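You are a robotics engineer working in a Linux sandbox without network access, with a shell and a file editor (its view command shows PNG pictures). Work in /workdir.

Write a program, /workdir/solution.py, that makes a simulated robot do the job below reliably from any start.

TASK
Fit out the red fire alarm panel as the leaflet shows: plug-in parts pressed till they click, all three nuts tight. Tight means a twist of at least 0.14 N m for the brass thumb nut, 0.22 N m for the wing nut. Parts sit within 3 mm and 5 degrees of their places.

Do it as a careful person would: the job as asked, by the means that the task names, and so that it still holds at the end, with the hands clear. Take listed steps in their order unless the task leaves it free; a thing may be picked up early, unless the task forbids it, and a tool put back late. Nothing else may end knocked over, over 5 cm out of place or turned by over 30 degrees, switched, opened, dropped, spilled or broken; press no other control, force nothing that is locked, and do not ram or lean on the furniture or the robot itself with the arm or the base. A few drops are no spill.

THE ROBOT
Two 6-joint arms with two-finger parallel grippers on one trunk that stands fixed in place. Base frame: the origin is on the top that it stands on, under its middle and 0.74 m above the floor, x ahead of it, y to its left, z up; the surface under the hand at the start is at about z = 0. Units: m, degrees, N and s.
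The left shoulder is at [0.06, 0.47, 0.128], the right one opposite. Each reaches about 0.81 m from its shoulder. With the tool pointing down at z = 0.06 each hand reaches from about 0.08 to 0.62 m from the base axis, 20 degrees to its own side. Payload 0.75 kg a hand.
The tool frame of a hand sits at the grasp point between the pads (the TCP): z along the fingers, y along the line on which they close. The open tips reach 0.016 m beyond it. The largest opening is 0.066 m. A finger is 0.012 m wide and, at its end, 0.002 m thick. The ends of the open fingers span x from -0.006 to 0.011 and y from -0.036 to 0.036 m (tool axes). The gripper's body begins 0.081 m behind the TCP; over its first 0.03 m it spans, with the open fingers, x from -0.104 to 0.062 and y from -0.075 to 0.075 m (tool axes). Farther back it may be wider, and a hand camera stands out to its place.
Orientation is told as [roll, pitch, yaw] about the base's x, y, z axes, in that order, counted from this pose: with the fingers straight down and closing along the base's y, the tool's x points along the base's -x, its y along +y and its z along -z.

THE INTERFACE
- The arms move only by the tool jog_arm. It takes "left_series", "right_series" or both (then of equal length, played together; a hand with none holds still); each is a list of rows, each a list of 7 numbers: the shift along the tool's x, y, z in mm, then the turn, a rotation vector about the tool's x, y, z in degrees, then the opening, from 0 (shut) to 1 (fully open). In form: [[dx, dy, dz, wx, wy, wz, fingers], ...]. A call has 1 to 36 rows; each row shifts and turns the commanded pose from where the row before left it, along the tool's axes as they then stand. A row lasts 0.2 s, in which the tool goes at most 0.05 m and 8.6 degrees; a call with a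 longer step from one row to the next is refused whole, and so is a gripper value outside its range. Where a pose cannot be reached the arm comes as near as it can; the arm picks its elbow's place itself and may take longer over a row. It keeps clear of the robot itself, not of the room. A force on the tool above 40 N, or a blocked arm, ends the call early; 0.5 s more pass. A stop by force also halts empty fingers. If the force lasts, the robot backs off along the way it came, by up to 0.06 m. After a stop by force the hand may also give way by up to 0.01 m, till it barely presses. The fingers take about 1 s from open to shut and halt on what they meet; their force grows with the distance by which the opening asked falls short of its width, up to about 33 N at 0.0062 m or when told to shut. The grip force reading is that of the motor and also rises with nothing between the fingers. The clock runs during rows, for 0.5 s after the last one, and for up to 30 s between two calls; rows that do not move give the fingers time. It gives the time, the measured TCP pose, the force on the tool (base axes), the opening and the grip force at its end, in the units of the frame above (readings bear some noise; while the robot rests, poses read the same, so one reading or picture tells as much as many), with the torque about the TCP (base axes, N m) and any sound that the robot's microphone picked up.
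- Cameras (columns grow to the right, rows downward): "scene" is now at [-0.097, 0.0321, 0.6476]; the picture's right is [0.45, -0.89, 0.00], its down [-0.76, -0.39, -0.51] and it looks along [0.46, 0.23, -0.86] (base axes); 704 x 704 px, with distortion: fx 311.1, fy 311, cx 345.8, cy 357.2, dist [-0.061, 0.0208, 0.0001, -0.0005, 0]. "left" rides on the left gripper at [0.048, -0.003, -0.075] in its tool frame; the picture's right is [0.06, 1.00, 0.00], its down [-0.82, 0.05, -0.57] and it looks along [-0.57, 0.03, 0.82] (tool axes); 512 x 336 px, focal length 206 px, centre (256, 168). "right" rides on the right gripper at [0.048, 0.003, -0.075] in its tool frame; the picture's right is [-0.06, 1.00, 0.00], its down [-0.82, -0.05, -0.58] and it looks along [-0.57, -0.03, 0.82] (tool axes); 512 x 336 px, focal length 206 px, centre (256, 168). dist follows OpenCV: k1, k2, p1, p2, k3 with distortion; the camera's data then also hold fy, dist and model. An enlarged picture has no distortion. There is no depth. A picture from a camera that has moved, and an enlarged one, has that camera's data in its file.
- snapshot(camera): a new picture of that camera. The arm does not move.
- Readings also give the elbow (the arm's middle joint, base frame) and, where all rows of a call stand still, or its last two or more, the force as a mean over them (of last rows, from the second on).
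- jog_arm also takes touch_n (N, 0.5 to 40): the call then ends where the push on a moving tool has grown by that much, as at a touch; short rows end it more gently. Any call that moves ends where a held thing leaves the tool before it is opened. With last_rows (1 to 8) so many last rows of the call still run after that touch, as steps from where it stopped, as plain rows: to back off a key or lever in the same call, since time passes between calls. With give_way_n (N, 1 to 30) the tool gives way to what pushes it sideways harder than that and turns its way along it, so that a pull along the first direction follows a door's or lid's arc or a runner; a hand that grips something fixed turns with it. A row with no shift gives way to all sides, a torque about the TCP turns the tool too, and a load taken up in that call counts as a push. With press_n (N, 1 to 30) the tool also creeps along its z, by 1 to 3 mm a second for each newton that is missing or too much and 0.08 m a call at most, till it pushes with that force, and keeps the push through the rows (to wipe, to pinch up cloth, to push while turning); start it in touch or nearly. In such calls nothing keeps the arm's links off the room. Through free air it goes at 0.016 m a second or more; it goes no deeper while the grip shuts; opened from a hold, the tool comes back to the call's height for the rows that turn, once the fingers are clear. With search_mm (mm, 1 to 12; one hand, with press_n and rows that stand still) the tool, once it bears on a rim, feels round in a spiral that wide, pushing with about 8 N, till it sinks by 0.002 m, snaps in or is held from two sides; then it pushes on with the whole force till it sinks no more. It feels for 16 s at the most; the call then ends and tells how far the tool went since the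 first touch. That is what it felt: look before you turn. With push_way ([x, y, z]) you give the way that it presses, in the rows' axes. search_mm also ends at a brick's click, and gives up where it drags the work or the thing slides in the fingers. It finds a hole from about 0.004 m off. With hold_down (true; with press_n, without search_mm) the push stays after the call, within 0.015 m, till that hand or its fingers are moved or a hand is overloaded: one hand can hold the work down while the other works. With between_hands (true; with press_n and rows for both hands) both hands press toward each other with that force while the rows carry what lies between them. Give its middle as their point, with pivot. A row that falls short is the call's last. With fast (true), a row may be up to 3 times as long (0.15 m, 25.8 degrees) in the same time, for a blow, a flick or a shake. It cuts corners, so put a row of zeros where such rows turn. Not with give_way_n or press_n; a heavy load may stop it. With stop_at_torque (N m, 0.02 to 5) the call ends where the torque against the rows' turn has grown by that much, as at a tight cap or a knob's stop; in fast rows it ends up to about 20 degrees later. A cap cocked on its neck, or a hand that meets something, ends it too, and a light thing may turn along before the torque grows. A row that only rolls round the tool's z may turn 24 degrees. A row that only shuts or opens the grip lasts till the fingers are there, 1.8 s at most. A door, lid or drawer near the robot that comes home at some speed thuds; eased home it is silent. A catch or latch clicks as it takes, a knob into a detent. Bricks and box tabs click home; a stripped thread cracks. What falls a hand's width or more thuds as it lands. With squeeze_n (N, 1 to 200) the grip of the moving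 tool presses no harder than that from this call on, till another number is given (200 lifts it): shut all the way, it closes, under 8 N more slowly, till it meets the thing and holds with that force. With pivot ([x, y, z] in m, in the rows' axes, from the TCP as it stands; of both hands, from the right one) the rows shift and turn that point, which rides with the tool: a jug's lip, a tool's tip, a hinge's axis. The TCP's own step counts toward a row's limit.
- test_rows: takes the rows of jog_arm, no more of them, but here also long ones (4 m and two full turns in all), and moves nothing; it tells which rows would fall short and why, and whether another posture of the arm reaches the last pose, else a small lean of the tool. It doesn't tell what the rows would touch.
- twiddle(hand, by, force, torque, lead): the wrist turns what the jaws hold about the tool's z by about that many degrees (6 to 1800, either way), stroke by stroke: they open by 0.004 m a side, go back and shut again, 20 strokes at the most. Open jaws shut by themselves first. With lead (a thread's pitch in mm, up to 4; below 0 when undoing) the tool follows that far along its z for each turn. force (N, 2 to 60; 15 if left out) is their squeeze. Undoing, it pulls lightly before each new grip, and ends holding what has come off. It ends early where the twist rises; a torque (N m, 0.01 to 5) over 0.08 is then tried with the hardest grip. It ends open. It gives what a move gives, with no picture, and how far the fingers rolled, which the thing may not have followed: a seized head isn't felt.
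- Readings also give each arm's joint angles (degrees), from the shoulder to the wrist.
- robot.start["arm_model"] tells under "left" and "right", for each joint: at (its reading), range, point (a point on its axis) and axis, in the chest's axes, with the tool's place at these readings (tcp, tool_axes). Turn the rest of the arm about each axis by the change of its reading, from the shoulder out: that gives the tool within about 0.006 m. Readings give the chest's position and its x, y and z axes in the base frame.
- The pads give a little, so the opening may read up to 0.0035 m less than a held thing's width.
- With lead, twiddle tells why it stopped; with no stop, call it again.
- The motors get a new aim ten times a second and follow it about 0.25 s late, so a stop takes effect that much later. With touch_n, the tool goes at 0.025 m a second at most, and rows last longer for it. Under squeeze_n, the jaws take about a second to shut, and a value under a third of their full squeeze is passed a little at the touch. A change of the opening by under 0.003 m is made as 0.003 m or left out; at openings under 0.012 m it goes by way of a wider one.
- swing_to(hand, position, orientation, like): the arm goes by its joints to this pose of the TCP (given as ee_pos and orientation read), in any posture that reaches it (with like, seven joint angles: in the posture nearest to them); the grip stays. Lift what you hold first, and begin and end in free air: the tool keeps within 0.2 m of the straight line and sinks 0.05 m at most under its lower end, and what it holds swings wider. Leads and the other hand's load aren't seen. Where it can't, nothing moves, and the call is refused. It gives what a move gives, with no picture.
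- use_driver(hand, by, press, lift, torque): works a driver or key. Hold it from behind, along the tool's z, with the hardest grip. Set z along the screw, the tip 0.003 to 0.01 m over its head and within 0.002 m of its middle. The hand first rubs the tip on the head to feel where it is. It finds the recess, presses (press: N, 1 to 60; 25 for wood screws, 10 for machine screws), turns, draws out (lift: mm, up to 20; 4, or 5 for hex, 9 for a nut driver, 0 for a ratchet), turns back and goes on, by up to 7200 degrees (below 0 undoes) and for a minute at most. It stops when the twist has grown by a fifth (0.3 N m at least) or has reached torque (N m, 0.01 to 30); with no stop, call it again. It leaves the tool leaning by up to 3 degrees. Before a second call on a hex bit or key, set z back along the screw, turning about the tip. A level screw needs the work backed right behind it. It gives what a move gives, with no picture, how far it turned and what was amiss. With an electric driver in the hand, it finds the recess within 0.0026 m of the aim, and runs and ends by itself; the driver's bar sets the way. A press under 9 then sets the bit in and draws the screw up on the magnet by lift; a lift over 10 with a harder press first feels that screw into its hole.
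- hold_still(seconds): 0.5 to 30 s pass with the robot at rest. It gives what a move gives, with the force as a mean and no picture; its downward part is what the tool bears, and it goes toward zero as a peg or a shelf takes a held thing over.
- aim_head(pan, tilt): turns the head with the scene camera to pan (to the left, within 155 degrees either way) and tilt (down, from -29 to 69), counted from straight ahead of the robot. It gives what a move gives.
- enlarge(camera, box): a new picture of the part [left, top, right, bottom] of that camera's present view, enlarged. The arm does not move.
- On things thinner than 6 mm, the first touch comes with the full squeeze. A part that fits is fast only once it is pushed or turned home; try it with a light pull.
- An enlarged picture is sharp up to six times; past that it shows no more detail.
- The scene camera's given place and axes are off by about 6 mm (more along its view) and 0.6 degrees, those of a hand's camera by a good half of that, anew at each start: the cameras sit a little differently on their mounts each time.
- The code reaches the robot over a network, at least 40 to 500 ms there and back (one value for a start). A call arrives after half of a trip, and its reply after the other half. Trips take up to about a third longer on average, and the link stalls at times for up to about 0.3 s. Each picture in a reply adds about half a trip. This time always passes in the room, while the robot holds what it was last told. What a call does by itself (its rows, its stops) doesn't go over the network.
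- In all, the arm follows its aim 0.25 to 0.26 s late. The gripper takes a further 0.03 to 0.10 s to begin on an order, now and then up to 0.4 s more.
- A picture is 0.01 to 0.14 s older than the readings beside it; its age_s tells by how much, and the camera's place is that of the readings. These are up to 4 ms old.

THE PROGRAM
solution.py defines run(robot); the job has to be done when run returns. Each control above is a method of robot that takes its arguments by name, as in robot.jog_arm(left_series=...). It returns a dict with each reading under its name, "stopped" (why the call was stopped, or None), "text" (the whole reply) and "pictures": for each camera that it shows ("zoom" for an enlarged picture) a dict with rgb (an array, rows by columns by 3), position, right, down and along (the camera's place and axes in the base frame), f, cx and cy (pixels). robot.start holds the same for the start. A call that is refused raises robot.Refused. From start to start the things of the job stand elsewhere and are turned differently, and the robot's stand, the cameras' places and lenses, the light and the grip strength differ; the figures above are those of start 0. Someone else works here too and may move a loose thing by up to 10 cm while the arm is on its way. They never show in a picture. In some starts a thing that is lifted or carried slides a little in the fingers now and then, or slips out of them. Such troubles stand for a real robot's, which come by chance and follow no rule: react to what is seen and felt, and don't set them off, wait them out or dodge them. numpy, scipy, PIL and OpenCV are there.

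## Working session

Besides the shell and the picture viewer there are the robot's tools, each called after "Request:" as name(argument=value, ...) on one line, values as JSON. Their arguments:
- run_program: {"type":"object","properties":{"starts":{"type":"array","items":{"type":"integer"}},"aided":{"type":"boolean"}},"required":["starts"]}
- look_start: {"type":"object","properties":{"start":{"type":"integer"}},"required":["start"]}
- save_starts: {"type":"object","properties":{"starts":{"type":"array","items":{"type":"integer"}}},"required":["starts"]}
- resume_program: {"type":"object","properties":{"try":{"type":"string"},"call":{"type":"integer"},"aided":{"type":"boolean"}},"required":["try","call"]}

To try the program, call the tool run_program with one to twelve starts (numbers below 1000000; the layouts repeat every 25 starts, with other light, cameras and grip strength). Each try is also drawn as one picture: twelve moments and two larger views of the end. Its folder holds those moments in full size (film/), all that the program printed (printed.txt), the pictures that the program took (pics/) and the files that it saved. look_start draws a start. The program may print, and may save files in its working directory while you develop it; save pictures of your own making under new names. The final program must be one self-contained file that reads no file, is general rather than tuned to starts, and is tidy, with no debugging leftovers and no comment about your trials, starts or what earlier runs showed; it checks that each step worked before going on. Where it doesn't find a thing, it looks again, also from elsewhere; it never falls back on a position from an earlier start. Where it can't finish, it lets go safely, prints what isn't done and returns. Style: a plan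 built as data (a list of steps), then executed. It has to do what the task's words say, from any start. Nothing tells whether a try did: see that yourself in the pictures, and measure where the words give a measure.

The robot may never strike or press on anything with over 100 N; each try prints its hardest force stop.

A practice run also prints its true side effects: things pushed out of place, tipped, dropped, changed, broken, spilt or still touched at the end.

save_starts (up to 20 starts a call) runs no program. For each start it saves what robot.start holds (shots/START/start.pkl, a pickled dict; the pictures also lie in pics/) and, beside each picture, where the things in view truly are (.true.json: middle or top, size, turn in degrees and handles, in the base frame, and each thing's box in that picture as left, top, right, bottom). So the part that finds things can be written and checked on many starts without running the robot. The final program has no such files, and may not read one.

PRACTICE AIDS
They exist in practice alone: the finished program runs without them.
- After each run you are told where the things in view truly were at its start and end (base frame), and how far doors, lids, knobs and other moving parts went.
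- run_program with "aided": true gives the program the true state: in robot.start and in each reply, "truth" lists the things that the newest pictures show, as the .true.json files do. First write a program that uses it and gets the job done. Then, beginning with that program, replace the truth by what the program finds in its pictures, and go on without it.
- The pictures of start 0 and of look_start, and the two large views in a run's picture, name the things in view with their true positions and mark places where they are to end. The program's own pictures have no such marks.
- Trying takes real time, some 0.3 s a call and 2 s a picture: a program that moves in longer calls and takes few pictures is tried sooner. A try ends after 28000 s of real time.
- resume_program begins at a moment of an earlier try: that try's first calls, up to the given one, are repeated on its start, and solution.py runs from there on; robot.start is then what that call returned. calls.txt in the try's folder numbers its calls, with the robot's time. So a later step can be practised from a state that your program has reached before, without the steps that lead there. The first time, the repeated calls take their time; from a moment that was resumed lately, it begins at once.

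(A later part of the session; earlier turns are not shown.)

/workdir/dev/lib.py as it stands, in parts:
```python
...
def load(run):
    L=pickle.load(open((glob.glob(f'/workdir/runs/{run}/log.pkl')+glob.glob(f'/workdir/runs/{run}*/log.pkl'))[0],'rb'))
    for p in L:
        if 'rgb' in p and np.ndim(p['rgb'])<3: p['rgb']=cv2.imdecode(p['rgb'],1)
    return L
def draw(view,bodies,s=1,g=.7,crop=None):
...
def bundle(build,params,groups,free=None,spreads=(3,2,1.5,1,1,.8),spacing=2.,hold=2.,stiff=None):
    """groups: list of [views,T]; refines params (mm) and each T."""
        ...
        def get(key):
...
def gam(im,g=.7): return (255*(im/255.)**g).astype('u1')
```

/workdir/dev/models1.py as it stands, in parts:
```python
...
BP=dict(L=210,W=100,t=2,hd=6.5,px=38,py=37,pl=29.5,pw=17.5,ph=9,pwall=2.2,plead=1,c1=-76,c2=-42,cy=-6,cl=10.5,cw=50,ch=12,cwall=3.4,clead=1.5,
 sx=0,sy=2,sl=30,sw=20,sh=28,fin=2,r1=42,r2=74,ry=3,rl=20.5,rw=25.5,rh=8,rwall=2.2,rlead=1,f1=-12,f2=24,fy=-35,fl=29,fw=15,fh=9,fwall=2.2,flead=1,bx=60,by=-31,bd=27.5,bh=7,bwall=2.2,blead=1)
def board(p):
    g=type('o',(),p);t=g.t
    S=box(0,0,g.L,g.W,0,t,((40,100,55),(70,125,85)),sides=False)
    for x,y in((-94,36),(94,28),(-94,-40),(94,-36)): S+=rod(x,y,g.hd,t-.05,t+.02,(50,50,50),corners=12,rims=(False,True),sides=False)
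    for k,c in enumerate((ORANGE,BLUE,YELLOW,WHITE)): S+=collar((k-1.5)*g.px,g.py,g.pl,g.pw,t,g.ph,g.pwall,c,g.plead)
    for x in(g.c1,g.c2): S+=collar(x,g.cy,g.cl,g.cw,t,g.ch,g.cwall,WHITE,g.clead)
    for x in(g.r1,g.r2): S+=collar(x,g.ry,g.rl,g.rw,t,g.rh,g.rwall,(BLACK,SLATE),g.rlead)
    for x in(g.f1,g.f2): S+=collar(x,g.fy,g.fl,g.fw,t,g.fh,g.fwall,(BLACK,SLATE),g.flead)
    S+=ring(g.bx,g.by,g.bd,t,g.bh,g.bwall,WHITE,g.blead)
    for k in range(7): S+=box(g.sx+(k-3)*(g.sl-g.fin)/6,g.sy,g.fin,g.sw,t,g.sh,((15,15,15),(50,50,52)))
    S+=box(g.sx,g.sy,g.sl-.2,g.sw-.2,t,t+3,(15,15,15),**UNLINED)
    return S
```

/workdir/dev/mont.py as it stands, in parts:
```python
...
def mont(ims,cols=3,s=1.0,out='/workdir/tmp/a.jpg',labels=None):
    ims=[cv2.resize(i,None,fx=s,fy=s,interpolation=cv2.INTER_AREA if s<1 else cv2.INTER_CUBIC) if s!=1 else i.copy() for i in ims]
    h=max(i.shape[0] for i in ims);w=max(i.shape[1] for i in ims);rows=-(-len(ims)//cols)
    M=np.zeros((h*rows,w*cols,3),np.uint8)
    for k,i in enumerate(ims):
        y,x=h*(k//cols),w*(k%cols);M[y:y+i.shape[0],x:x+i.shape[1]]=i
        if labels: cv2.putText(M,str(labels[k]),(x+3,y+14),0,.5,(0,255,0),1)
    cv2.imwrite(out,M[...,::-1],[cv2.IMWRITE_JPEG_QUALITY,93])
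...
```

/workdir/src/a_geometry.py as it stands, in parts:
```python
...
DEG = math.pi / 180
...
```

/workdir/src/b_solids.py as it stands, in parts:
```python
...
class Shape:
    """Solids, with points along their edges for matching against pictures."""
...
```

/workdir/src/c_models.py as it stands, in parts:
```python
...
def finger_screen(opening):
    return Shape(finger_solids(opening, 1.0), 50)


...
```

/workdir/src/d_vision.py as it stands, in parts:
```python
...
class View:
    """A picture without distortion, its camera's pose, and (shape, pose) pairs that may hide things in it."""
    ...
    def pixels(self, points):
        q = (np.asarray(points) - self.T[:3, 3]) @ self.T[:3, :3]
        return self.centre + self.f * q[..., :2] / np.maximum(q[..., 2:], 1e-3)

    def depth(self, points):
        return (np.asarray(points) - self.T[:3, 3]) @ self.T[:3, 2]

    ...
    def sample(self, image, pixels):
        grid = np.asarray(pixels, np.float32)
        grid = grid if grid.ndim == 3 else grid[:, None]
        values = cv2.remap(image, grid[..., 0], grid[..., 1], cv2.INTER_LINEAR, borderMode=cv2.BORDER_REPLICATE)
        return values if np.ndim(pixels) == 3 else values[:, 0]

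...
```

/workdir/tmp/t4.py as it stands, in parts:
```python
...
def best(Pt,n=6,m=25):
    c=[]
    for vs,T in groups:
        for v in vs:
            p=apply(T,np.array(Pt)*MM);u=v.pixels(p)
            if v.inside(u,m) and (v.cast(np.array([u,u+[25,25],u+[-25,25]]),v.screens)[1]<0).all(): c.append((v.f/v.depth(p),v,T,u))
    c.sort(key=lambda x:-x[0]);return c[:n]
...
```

View /workdir/tmp/a.jpg

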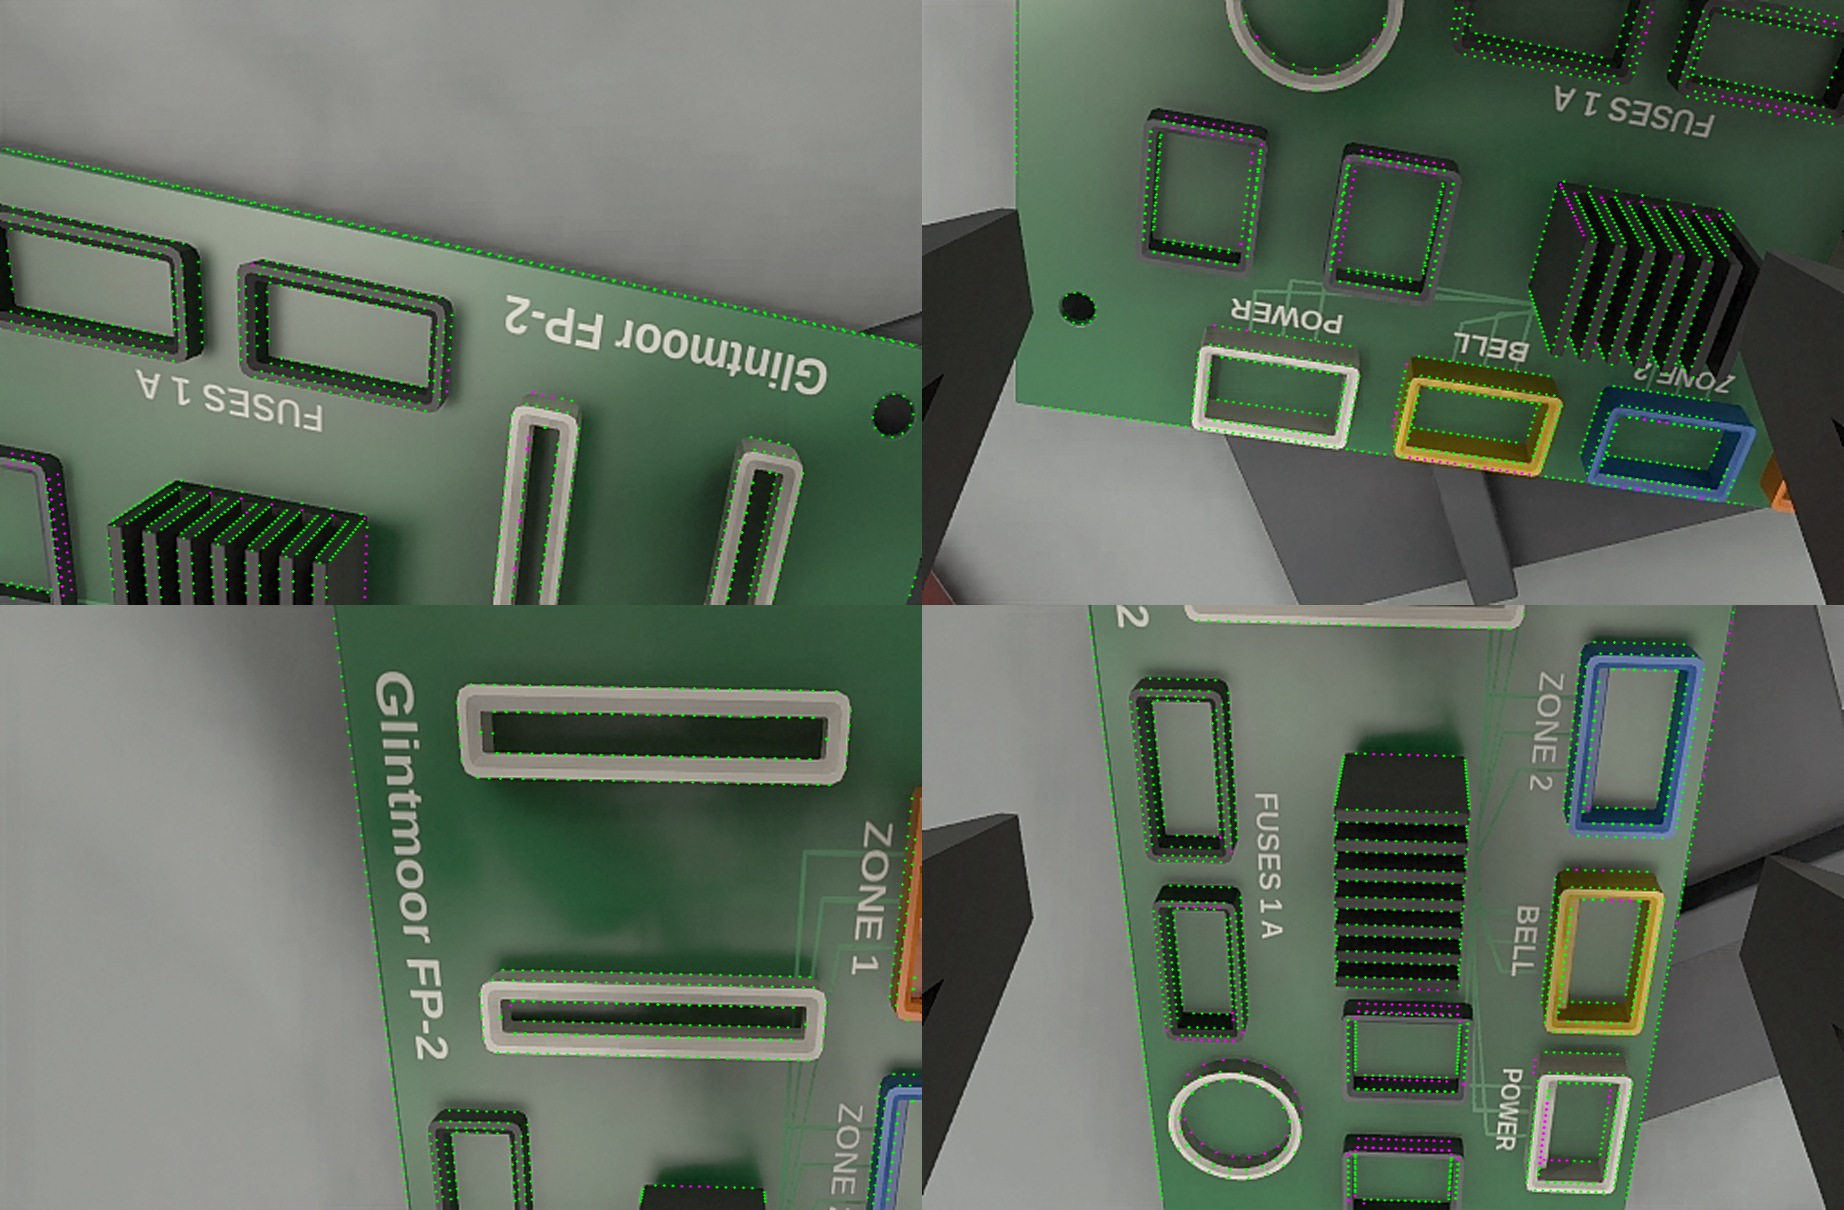

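```bash
cd /workdir; cat > tmp/t17.py <<'E'
exec(open('/workdir/dev/lib.py').read());exec(open('/workdir/dev/models1.py').read())
G=[]
for pics,Ts,tools,T in pickle.load(open('/workdir/tmp/boardG.pkl','rb')):
    G.append([[View(p,t,[(finger_screen(66),tl)]) for p,t,tl in zip(pics,Ts,tools)],T])
BP.update(py=36,pl=28.7,pw=17.7,ph=9,pwall=2,plead=1,cy=-8,cl=9.8,cw=49.8,ch=11,cwall=3,clead=1.6,sy=0,sh=28,ry=2,rl=19.6,rw=24.6,rh=8,rwall=2,rlead=1,fy=-36,fl=28.6,fw=14.6,fh=8.5,fwall=2,by=-32,bd=27,bh=7,bwall=2,hd=6.4)
bundle(board,BP,G,['sh'],spreads=(3,1.5))
free=[k for k in BP if k not in('L','t') and 'lead' not in k]
bundle(board,BP,G,free,spreads=(1.5,1,1,.8))
bundle(board,BP,G,[k for k in BP if k[-1]=='h' or 'lead' in k or 'wall' in k],spreads=(.8,.8,.8))
sh=Shape(board(BP),1.5);mont([draw(v,[(sh,G[i][1])],1.8) for i,k in((1,3),(2,3)) for v in [G[i][0][k]]],2)
E
time python3 tmp/t17.py
```

```text
sh=27.42
W=99.79 hd=6.43 px=38.09 py=36.16 pl=28.87 pw=17.83 ph=10.08 pwall=2.18 c1=-76.13 c2=-42.09 cy=-7.91 cl=9.82 cw=49.83 ch=12.31 cwall=2.72 sx=0.01 sy=0.11 sl=29.96 sw=19.93 sh=27.81 fin=1.93 r1=42.09 r2=74.01 ry=1.98 rl=19.11 rw=23.98 rh=5.08 rwall=1.99 f1=-12.01 f2=24.04 fy=-35.93 fl=28.60 fw=14.55 fh=8.86 fwall=2.02 bx=60.14 by=-31.97 bd=27.09 bh=7.35 bwall=2.18
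ph=10.03 pwall=2.17 plead=0.89 ch=12.26 cwall=2.69 clead=1.45 sh=27.81 rh=4.80 rwall=2.01 rlead=1.05 fh=8.87 fwall=2.01 flead=0.96 bh=7.04 bwall=2.18 blead=0.62
real	0m32.375s
user	0m31.849s
sys	0m0.329s
```

View /workdir/tmp/a.jpg

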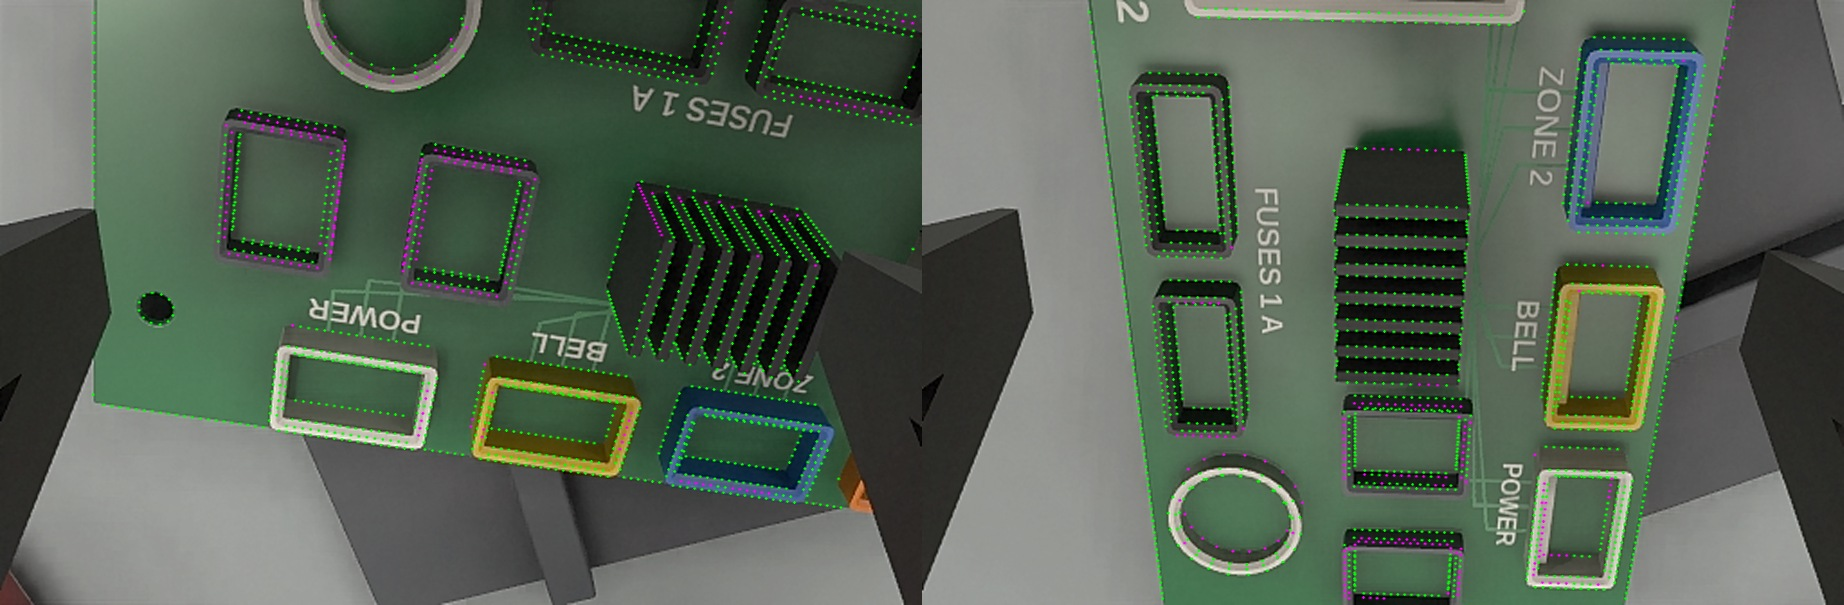

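```bash
cd /workdir; sed -i 's/g.rwall,(BLACK,SLATE)/g.rwall,((45,45,47),(95,95,98))/' dev/models1.py; cat > tmp/t17.py <<'E'
exec(open('/workdir/dev/lib.py').read());exec(open('/workdir/dev/models1.py').read())
G=[]
for pics,Ts,tools,T in pickle.load(open('/workdir/tmp/boardG.pkl','rb')):
    G.append([[View(p,t,[(finger_screen(66),tl)]) for p,t,tl in zip(pics,Ts,tools)],T])
BP.update(W=99.8,py=36.1,px=38.05,pl=28.85,pw=17.85,ph=10,pwall=2.15,plead=.9,cy=-8,cl=9.8,cw=49.8,ch=12.1,cwall=2.7,clead=1.45,sy=0,sh=28,ry=2,rl=19.6,rw=24.6,rh=8,rwall=2,rlead=1,fy=-36,fl=28.6,fw=14.6,fh=9,fwall=2,by=-32,bd=27,bh=7,bwall=2.2,blead=.8,hd=6.4)
bundle(board,BP,G,['sh'],spreads=(3,1.5,1))
for h in(7,8,9,10):
    BP.update(rh=h,rl=19.6,rw=24.6,rwall=2)
    bundle(board,BP,G,['rh','rl','rw','rwall','bh','bd'],spreads=(1,.8))
sh=Shape(board(BP),1.5);mont([draw(v,[(sh,G[i][1])],1.8) for i,k in((1,3),(2,3)) for v in [G[i][0][k]]],2)
E
time python3 tmp/t17.py
```

```text
sh=27.90
rh=7.92 rl=19.67 rw=24.66 rwall=2.12 bh=7.28 bd=27.07
rh=7.92 rl=19.67 rw=24.65 rwall=2.12 bh=7.28 bd=27.07
rh=7.91 rl=19.67 rw=24.65 rwall=2.12 bh=7.28 bd=27.07
rh=7.92 rl=19.66 rw=24.66 rwall=2.12 bh=7.28 bd=27.07
real	0m22.091s
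user	0m21.772s
sys	0m0.307s
```

View /workdir/tmp/a.jpg

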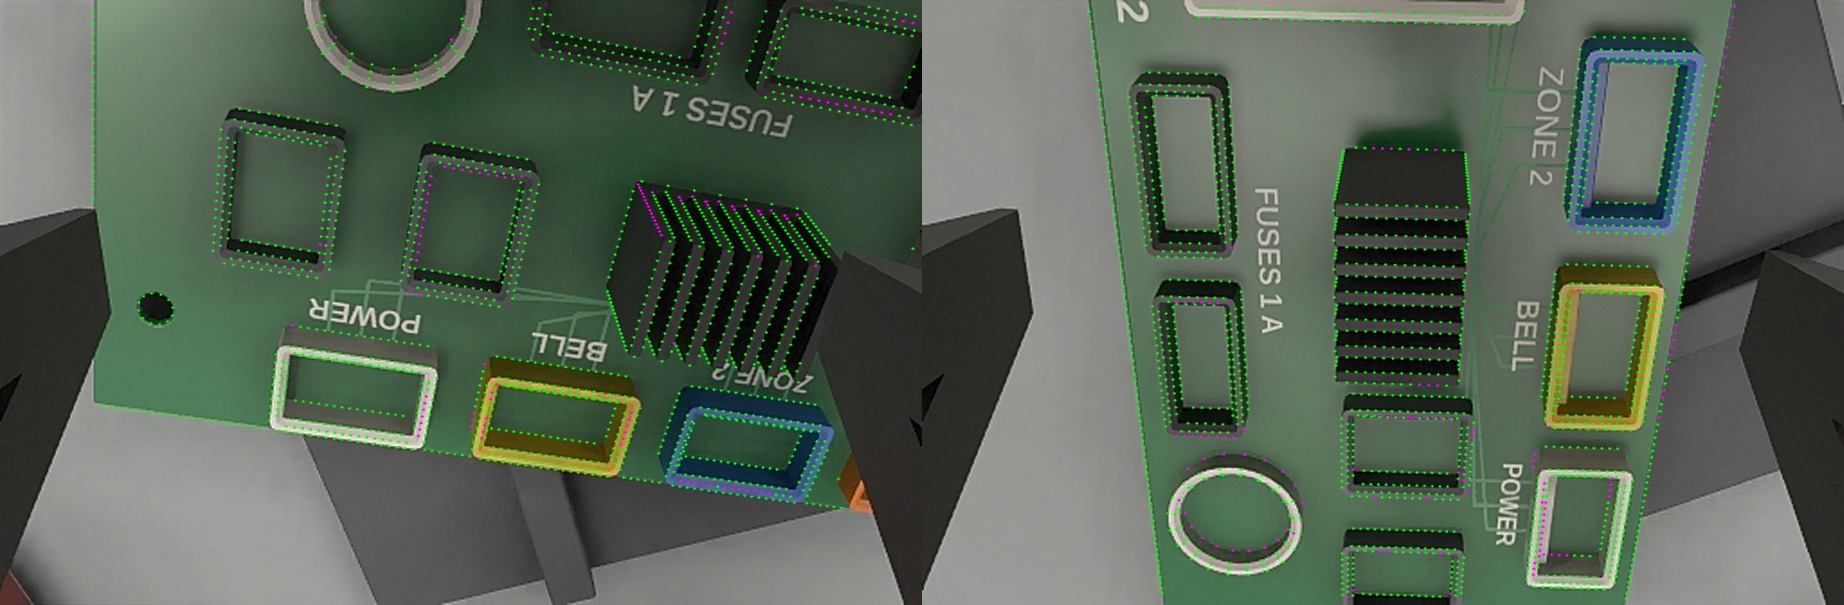

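```bash
cd /workdir
python3 - <<'E'
exec(open('/workdir/dev/lib.py').read())
L=load('010_start6');idx=[45,46,47,48,50,51,52,53,54,57,58,59]
A=[gam(L[i]['rgb'],.6)[:,60:452] for i in idx];lab=[f'10:{i}' for i in idx]
L=load('008_start6');idx=[25,27,29,31,33,35,39,41,43,63,65,67,81]
A+=[gam(L[i]['rgb'],.6)[:,60:452] for i in idx];lab+=[f'8:{i}' for i in idx]
mont(A,5,1,labels=lab)
E
```

```text
(no output)
```

View /workdir/tmp/a.jpg

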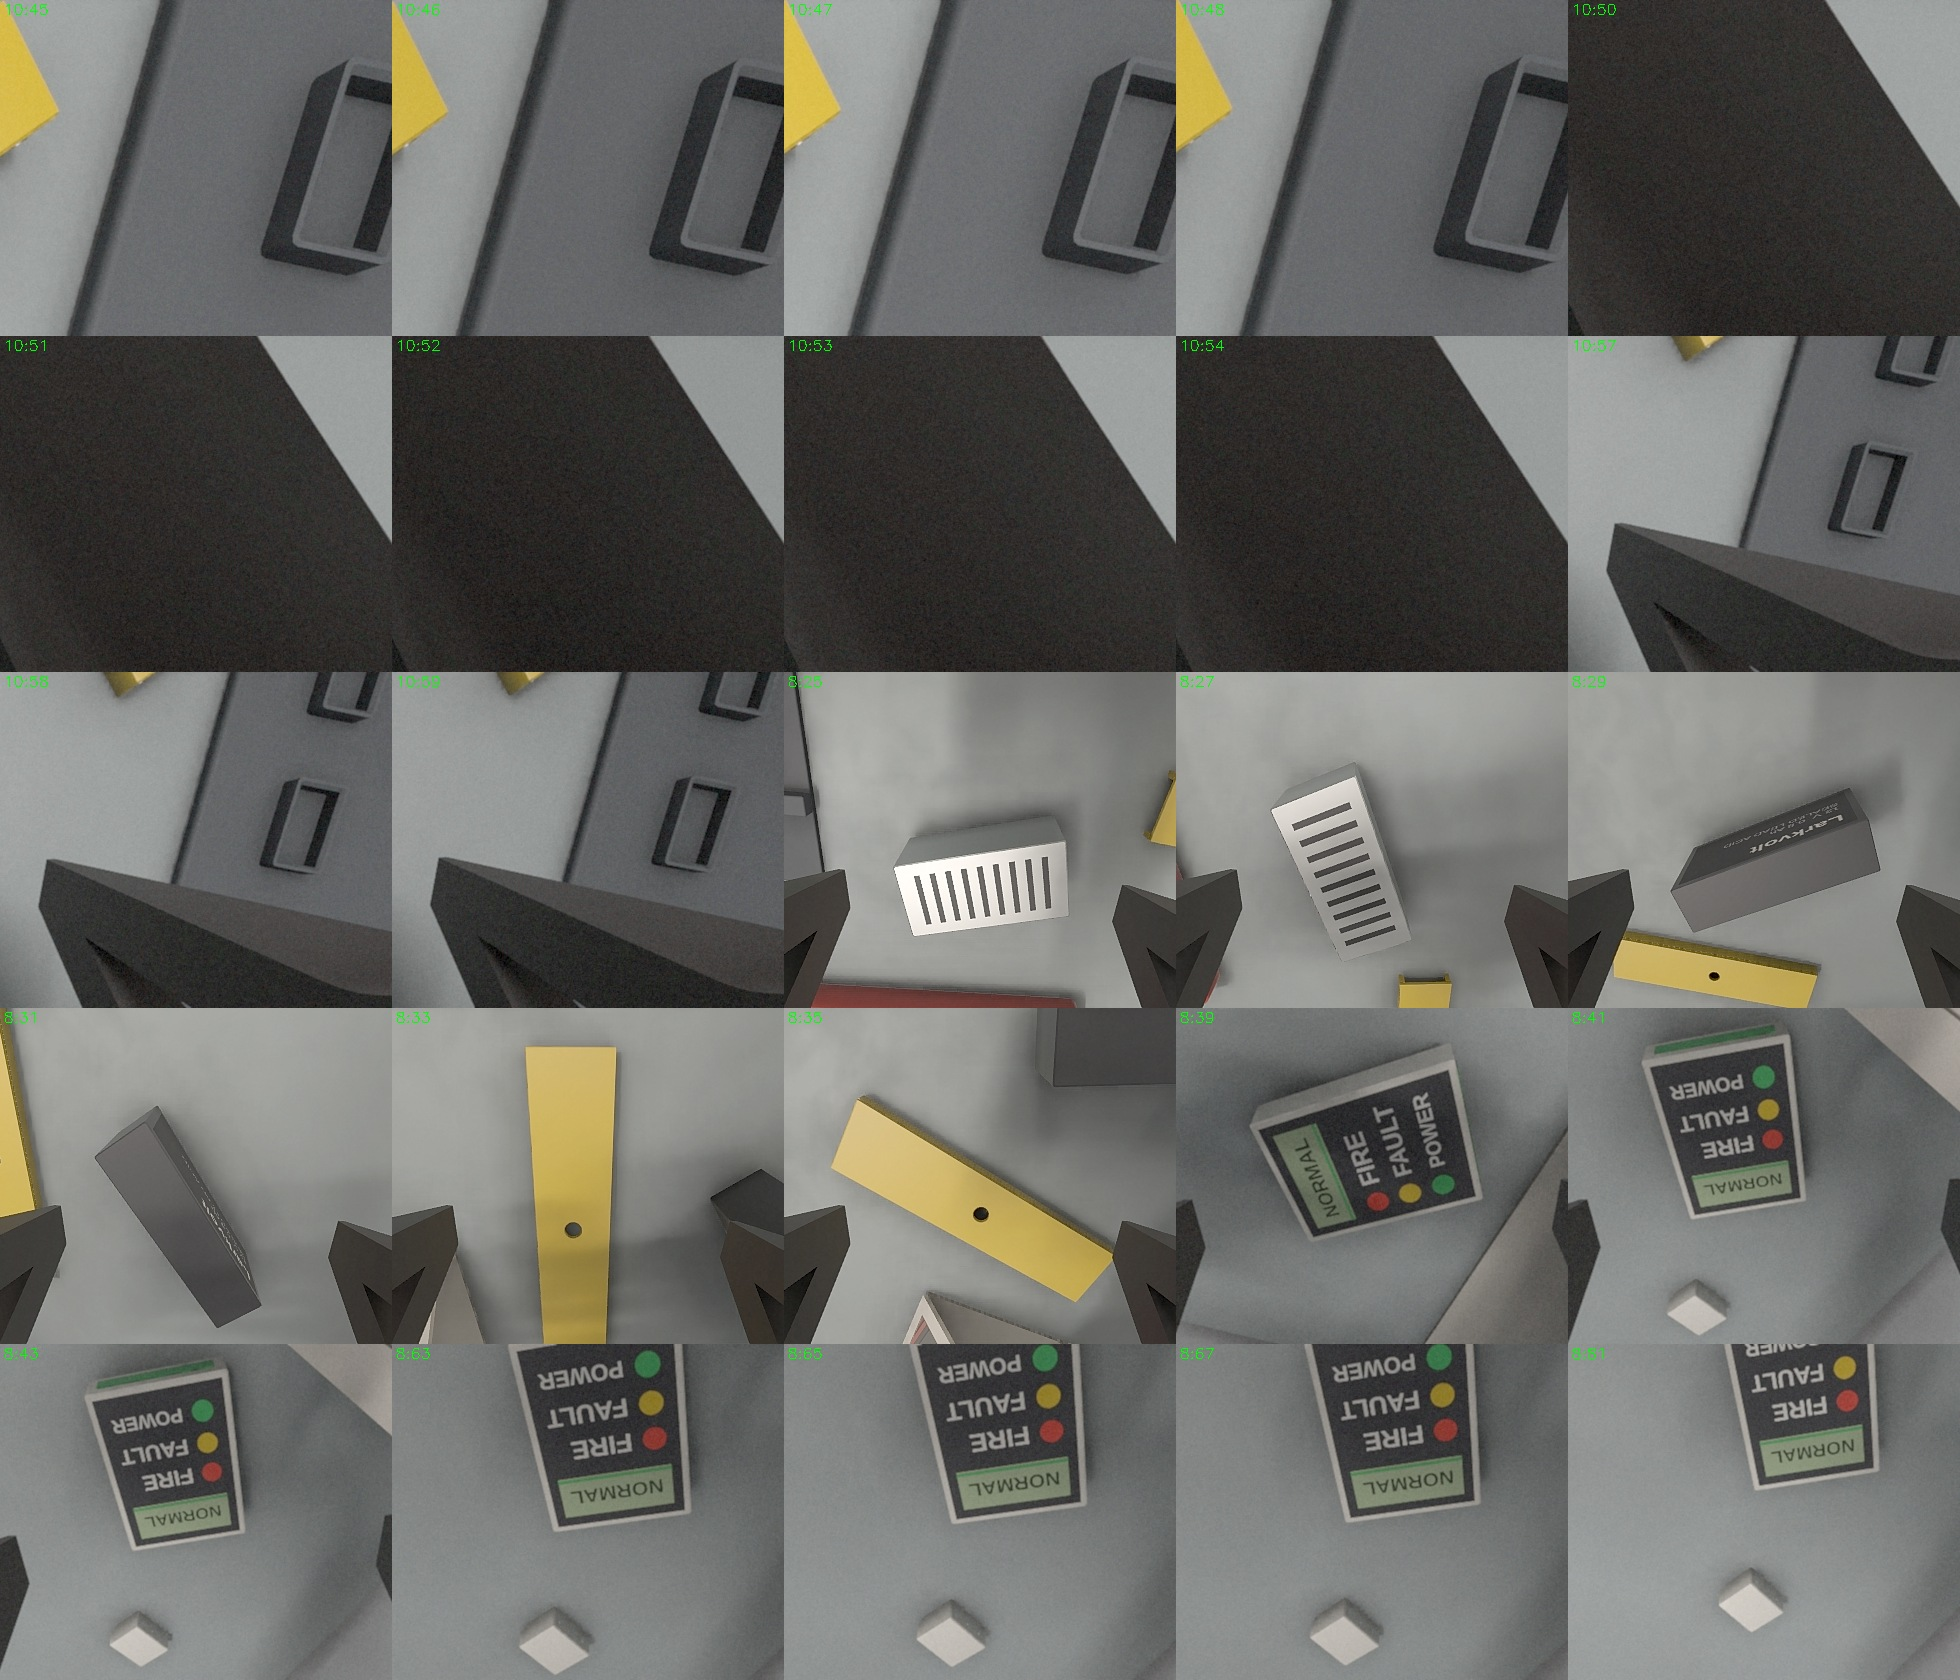

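```bash
cd /workdir; python3 - <<'E'
exec(open('/workdir/dev/lib.py').read())
L=load('010_start6')
for i in range(36,50): p=L[i];print(i,p['tag'],p['reading']/DEG,p['tool'][:3,3])
s=pickle.load(open('shots/6/start.pkl','rb'));print(s['arm_model']['right']['range'],s['arm_model']['left']['range'])
E
sed -n '/^13[0-9] /,/^17[0-9] /p' runs/010_start6/calls.txt | tr '\n' ';' | cut -c1-1500; ls runs/010_start6
```

```text
36 nut [ 72.363  36.132  71.812  10.408 106.767  15.114] [ 0.146 -0.077  0.079]
37 nut [ 55.53   10.123 116.414  41.845  63.57   67.337] [ 0.155 -0.118  0.07 ]
38 yellow [ 66.77  -40.087 148.68    1.813  72.757  49.407] [ 0.111 -0.343  0.101]
39 yellow [ 69.394 -22.377 142.765  -5.224  69.189 -34.677] [ 0.139 -0.315  0.08 ]
40 yellow [ 54.725 -32.613 149.649  11.804  58.625 123.562] [ 0.135 -0.307  0.08 ]
41 yellow [100.079  -9.991 140.791 -25.011  77.253 -34.199] [ 0.115 -0.297  0.076]
42 yellow [ 60.749   3.861 123.436   3.36   88.396   3.19 ] [ 0.152 -0.286  0.077]
43 yellow [ 21.998 -13.063 143.802  31.216  75.473  41.118] [ 0.16  -0.325  0.075]
44 yellow [ 32.312 -58.883 159.748  26.769  70.972 104.323] [ 0.103 -0.347  0.098]
45 fuse [ 32.788 -59.36  159.77   26.645  70.89  104.875] [ 0.102 -0.346  0.098]
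46 fuse [ 32.764 -59.404 159.799  26.645  70.912 104.862] [ 0.102 -0.346  0.098]
47 fuse [ 32.745 -59.427 159.838  26.641  70.93  104.852] [ 0.102 -0.347  0.098]
48 fuse [ 32.796 -59.439 159.856  26.629  70.924 104.914] [ 0.102 -0.347  0.098]
49 fuse [ 32.721 -59.362 159.897  26.668  70.889 104.784] [ 0.102 -0.347  0.098]
[[-175.0, 175.0], [-104.0, 70.0], [0.0, 0.0], [2.0, 178.0], [-175.0, 175.0], [-105.0, 126.0], [-175.0, 175.0]] [[-175.0, 175.0], [-104.0, 70.0], [0.0, 0.0], [2.0, 178.0], [-175.0, 175.0], [-105.0, 126.0], [-175.0, 175.0]]
130 261.3 s jog_arm;131 261.4 s enlarge;132 262.2 s jog_arm;133 262.3 s enlarge;134 263.1 s jog_arm;135 263.2 s enlarge;136 264.0 s jog_arm;137 264.1 s enlarge;138 264.9 s jog_arm;139 265.0 s enlarge;140 265.8 s jog_arm;141 265.9 s enlarge;142 266.7 s jog_arm;143 266.8 s enlarge;144 267.6 s jog_arm;145 267.7 s enlarge;146 268.5 s jog_arm;147 268.6 s enlarge;148 269.4 s jog_arm;149 269.5 s enlarge;150 270.3 s jog_arm;151 270.4 s enlarge;152 271.2 s jog_arm;153 271.3 s enlarge;154 272.1 s jog_arm;155 272.2 s enlarge;156 273.0 s jog_arm;157 273.1 s enlarge;158 273.9 s jog_arm;159 274.0 s enlarge;160 274.8 s jog_arm;161 274.9 s enlarge;162 278.7 s jog_arm;
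calls.txt
film
film.png
log.pkl
pics
printed.txt
solution.py
```

```bash
cd /workdir
cat >> dev/lib.py <<'E'
def ortho(views,z=0.,res=.001,x=(-.1,.75),y=(-.8,.9)):
    X,Y=np.meshgrid(np.arange(x[1],x[0],-res),np.arange(y[1],y[0],-res),indexing='ij');P=np.stack([X,Y,0*X+z],-1)
    out=np.zeros((*X.shape,3),'u1');best=np.full(X.shape,-1.)
    for v in views:
        px=v.pixels(P);w=np.minimum(px,np.array([v.width,v.height])-1-px).min(-1);m=(w>best)&(w>0)&(v.depth(P)>.05)
        out[m]=v.sample(v.rgb,px)[m];best[m]=w[m]
    return out
E
python3 - <<'E'
exec(open('/workdir/dev/lib.py').read())
A=[]
for s in(0,2,4,7,8,10):
    L=load(f'007_start{s}');A.append(gam(ortho([View(p) for p in L if p.get('tag')=='tile'],res=.0017)))
mont(A,2,1,labels=[0,2,4,7,8,10])
E
```

```text
(no output)
```

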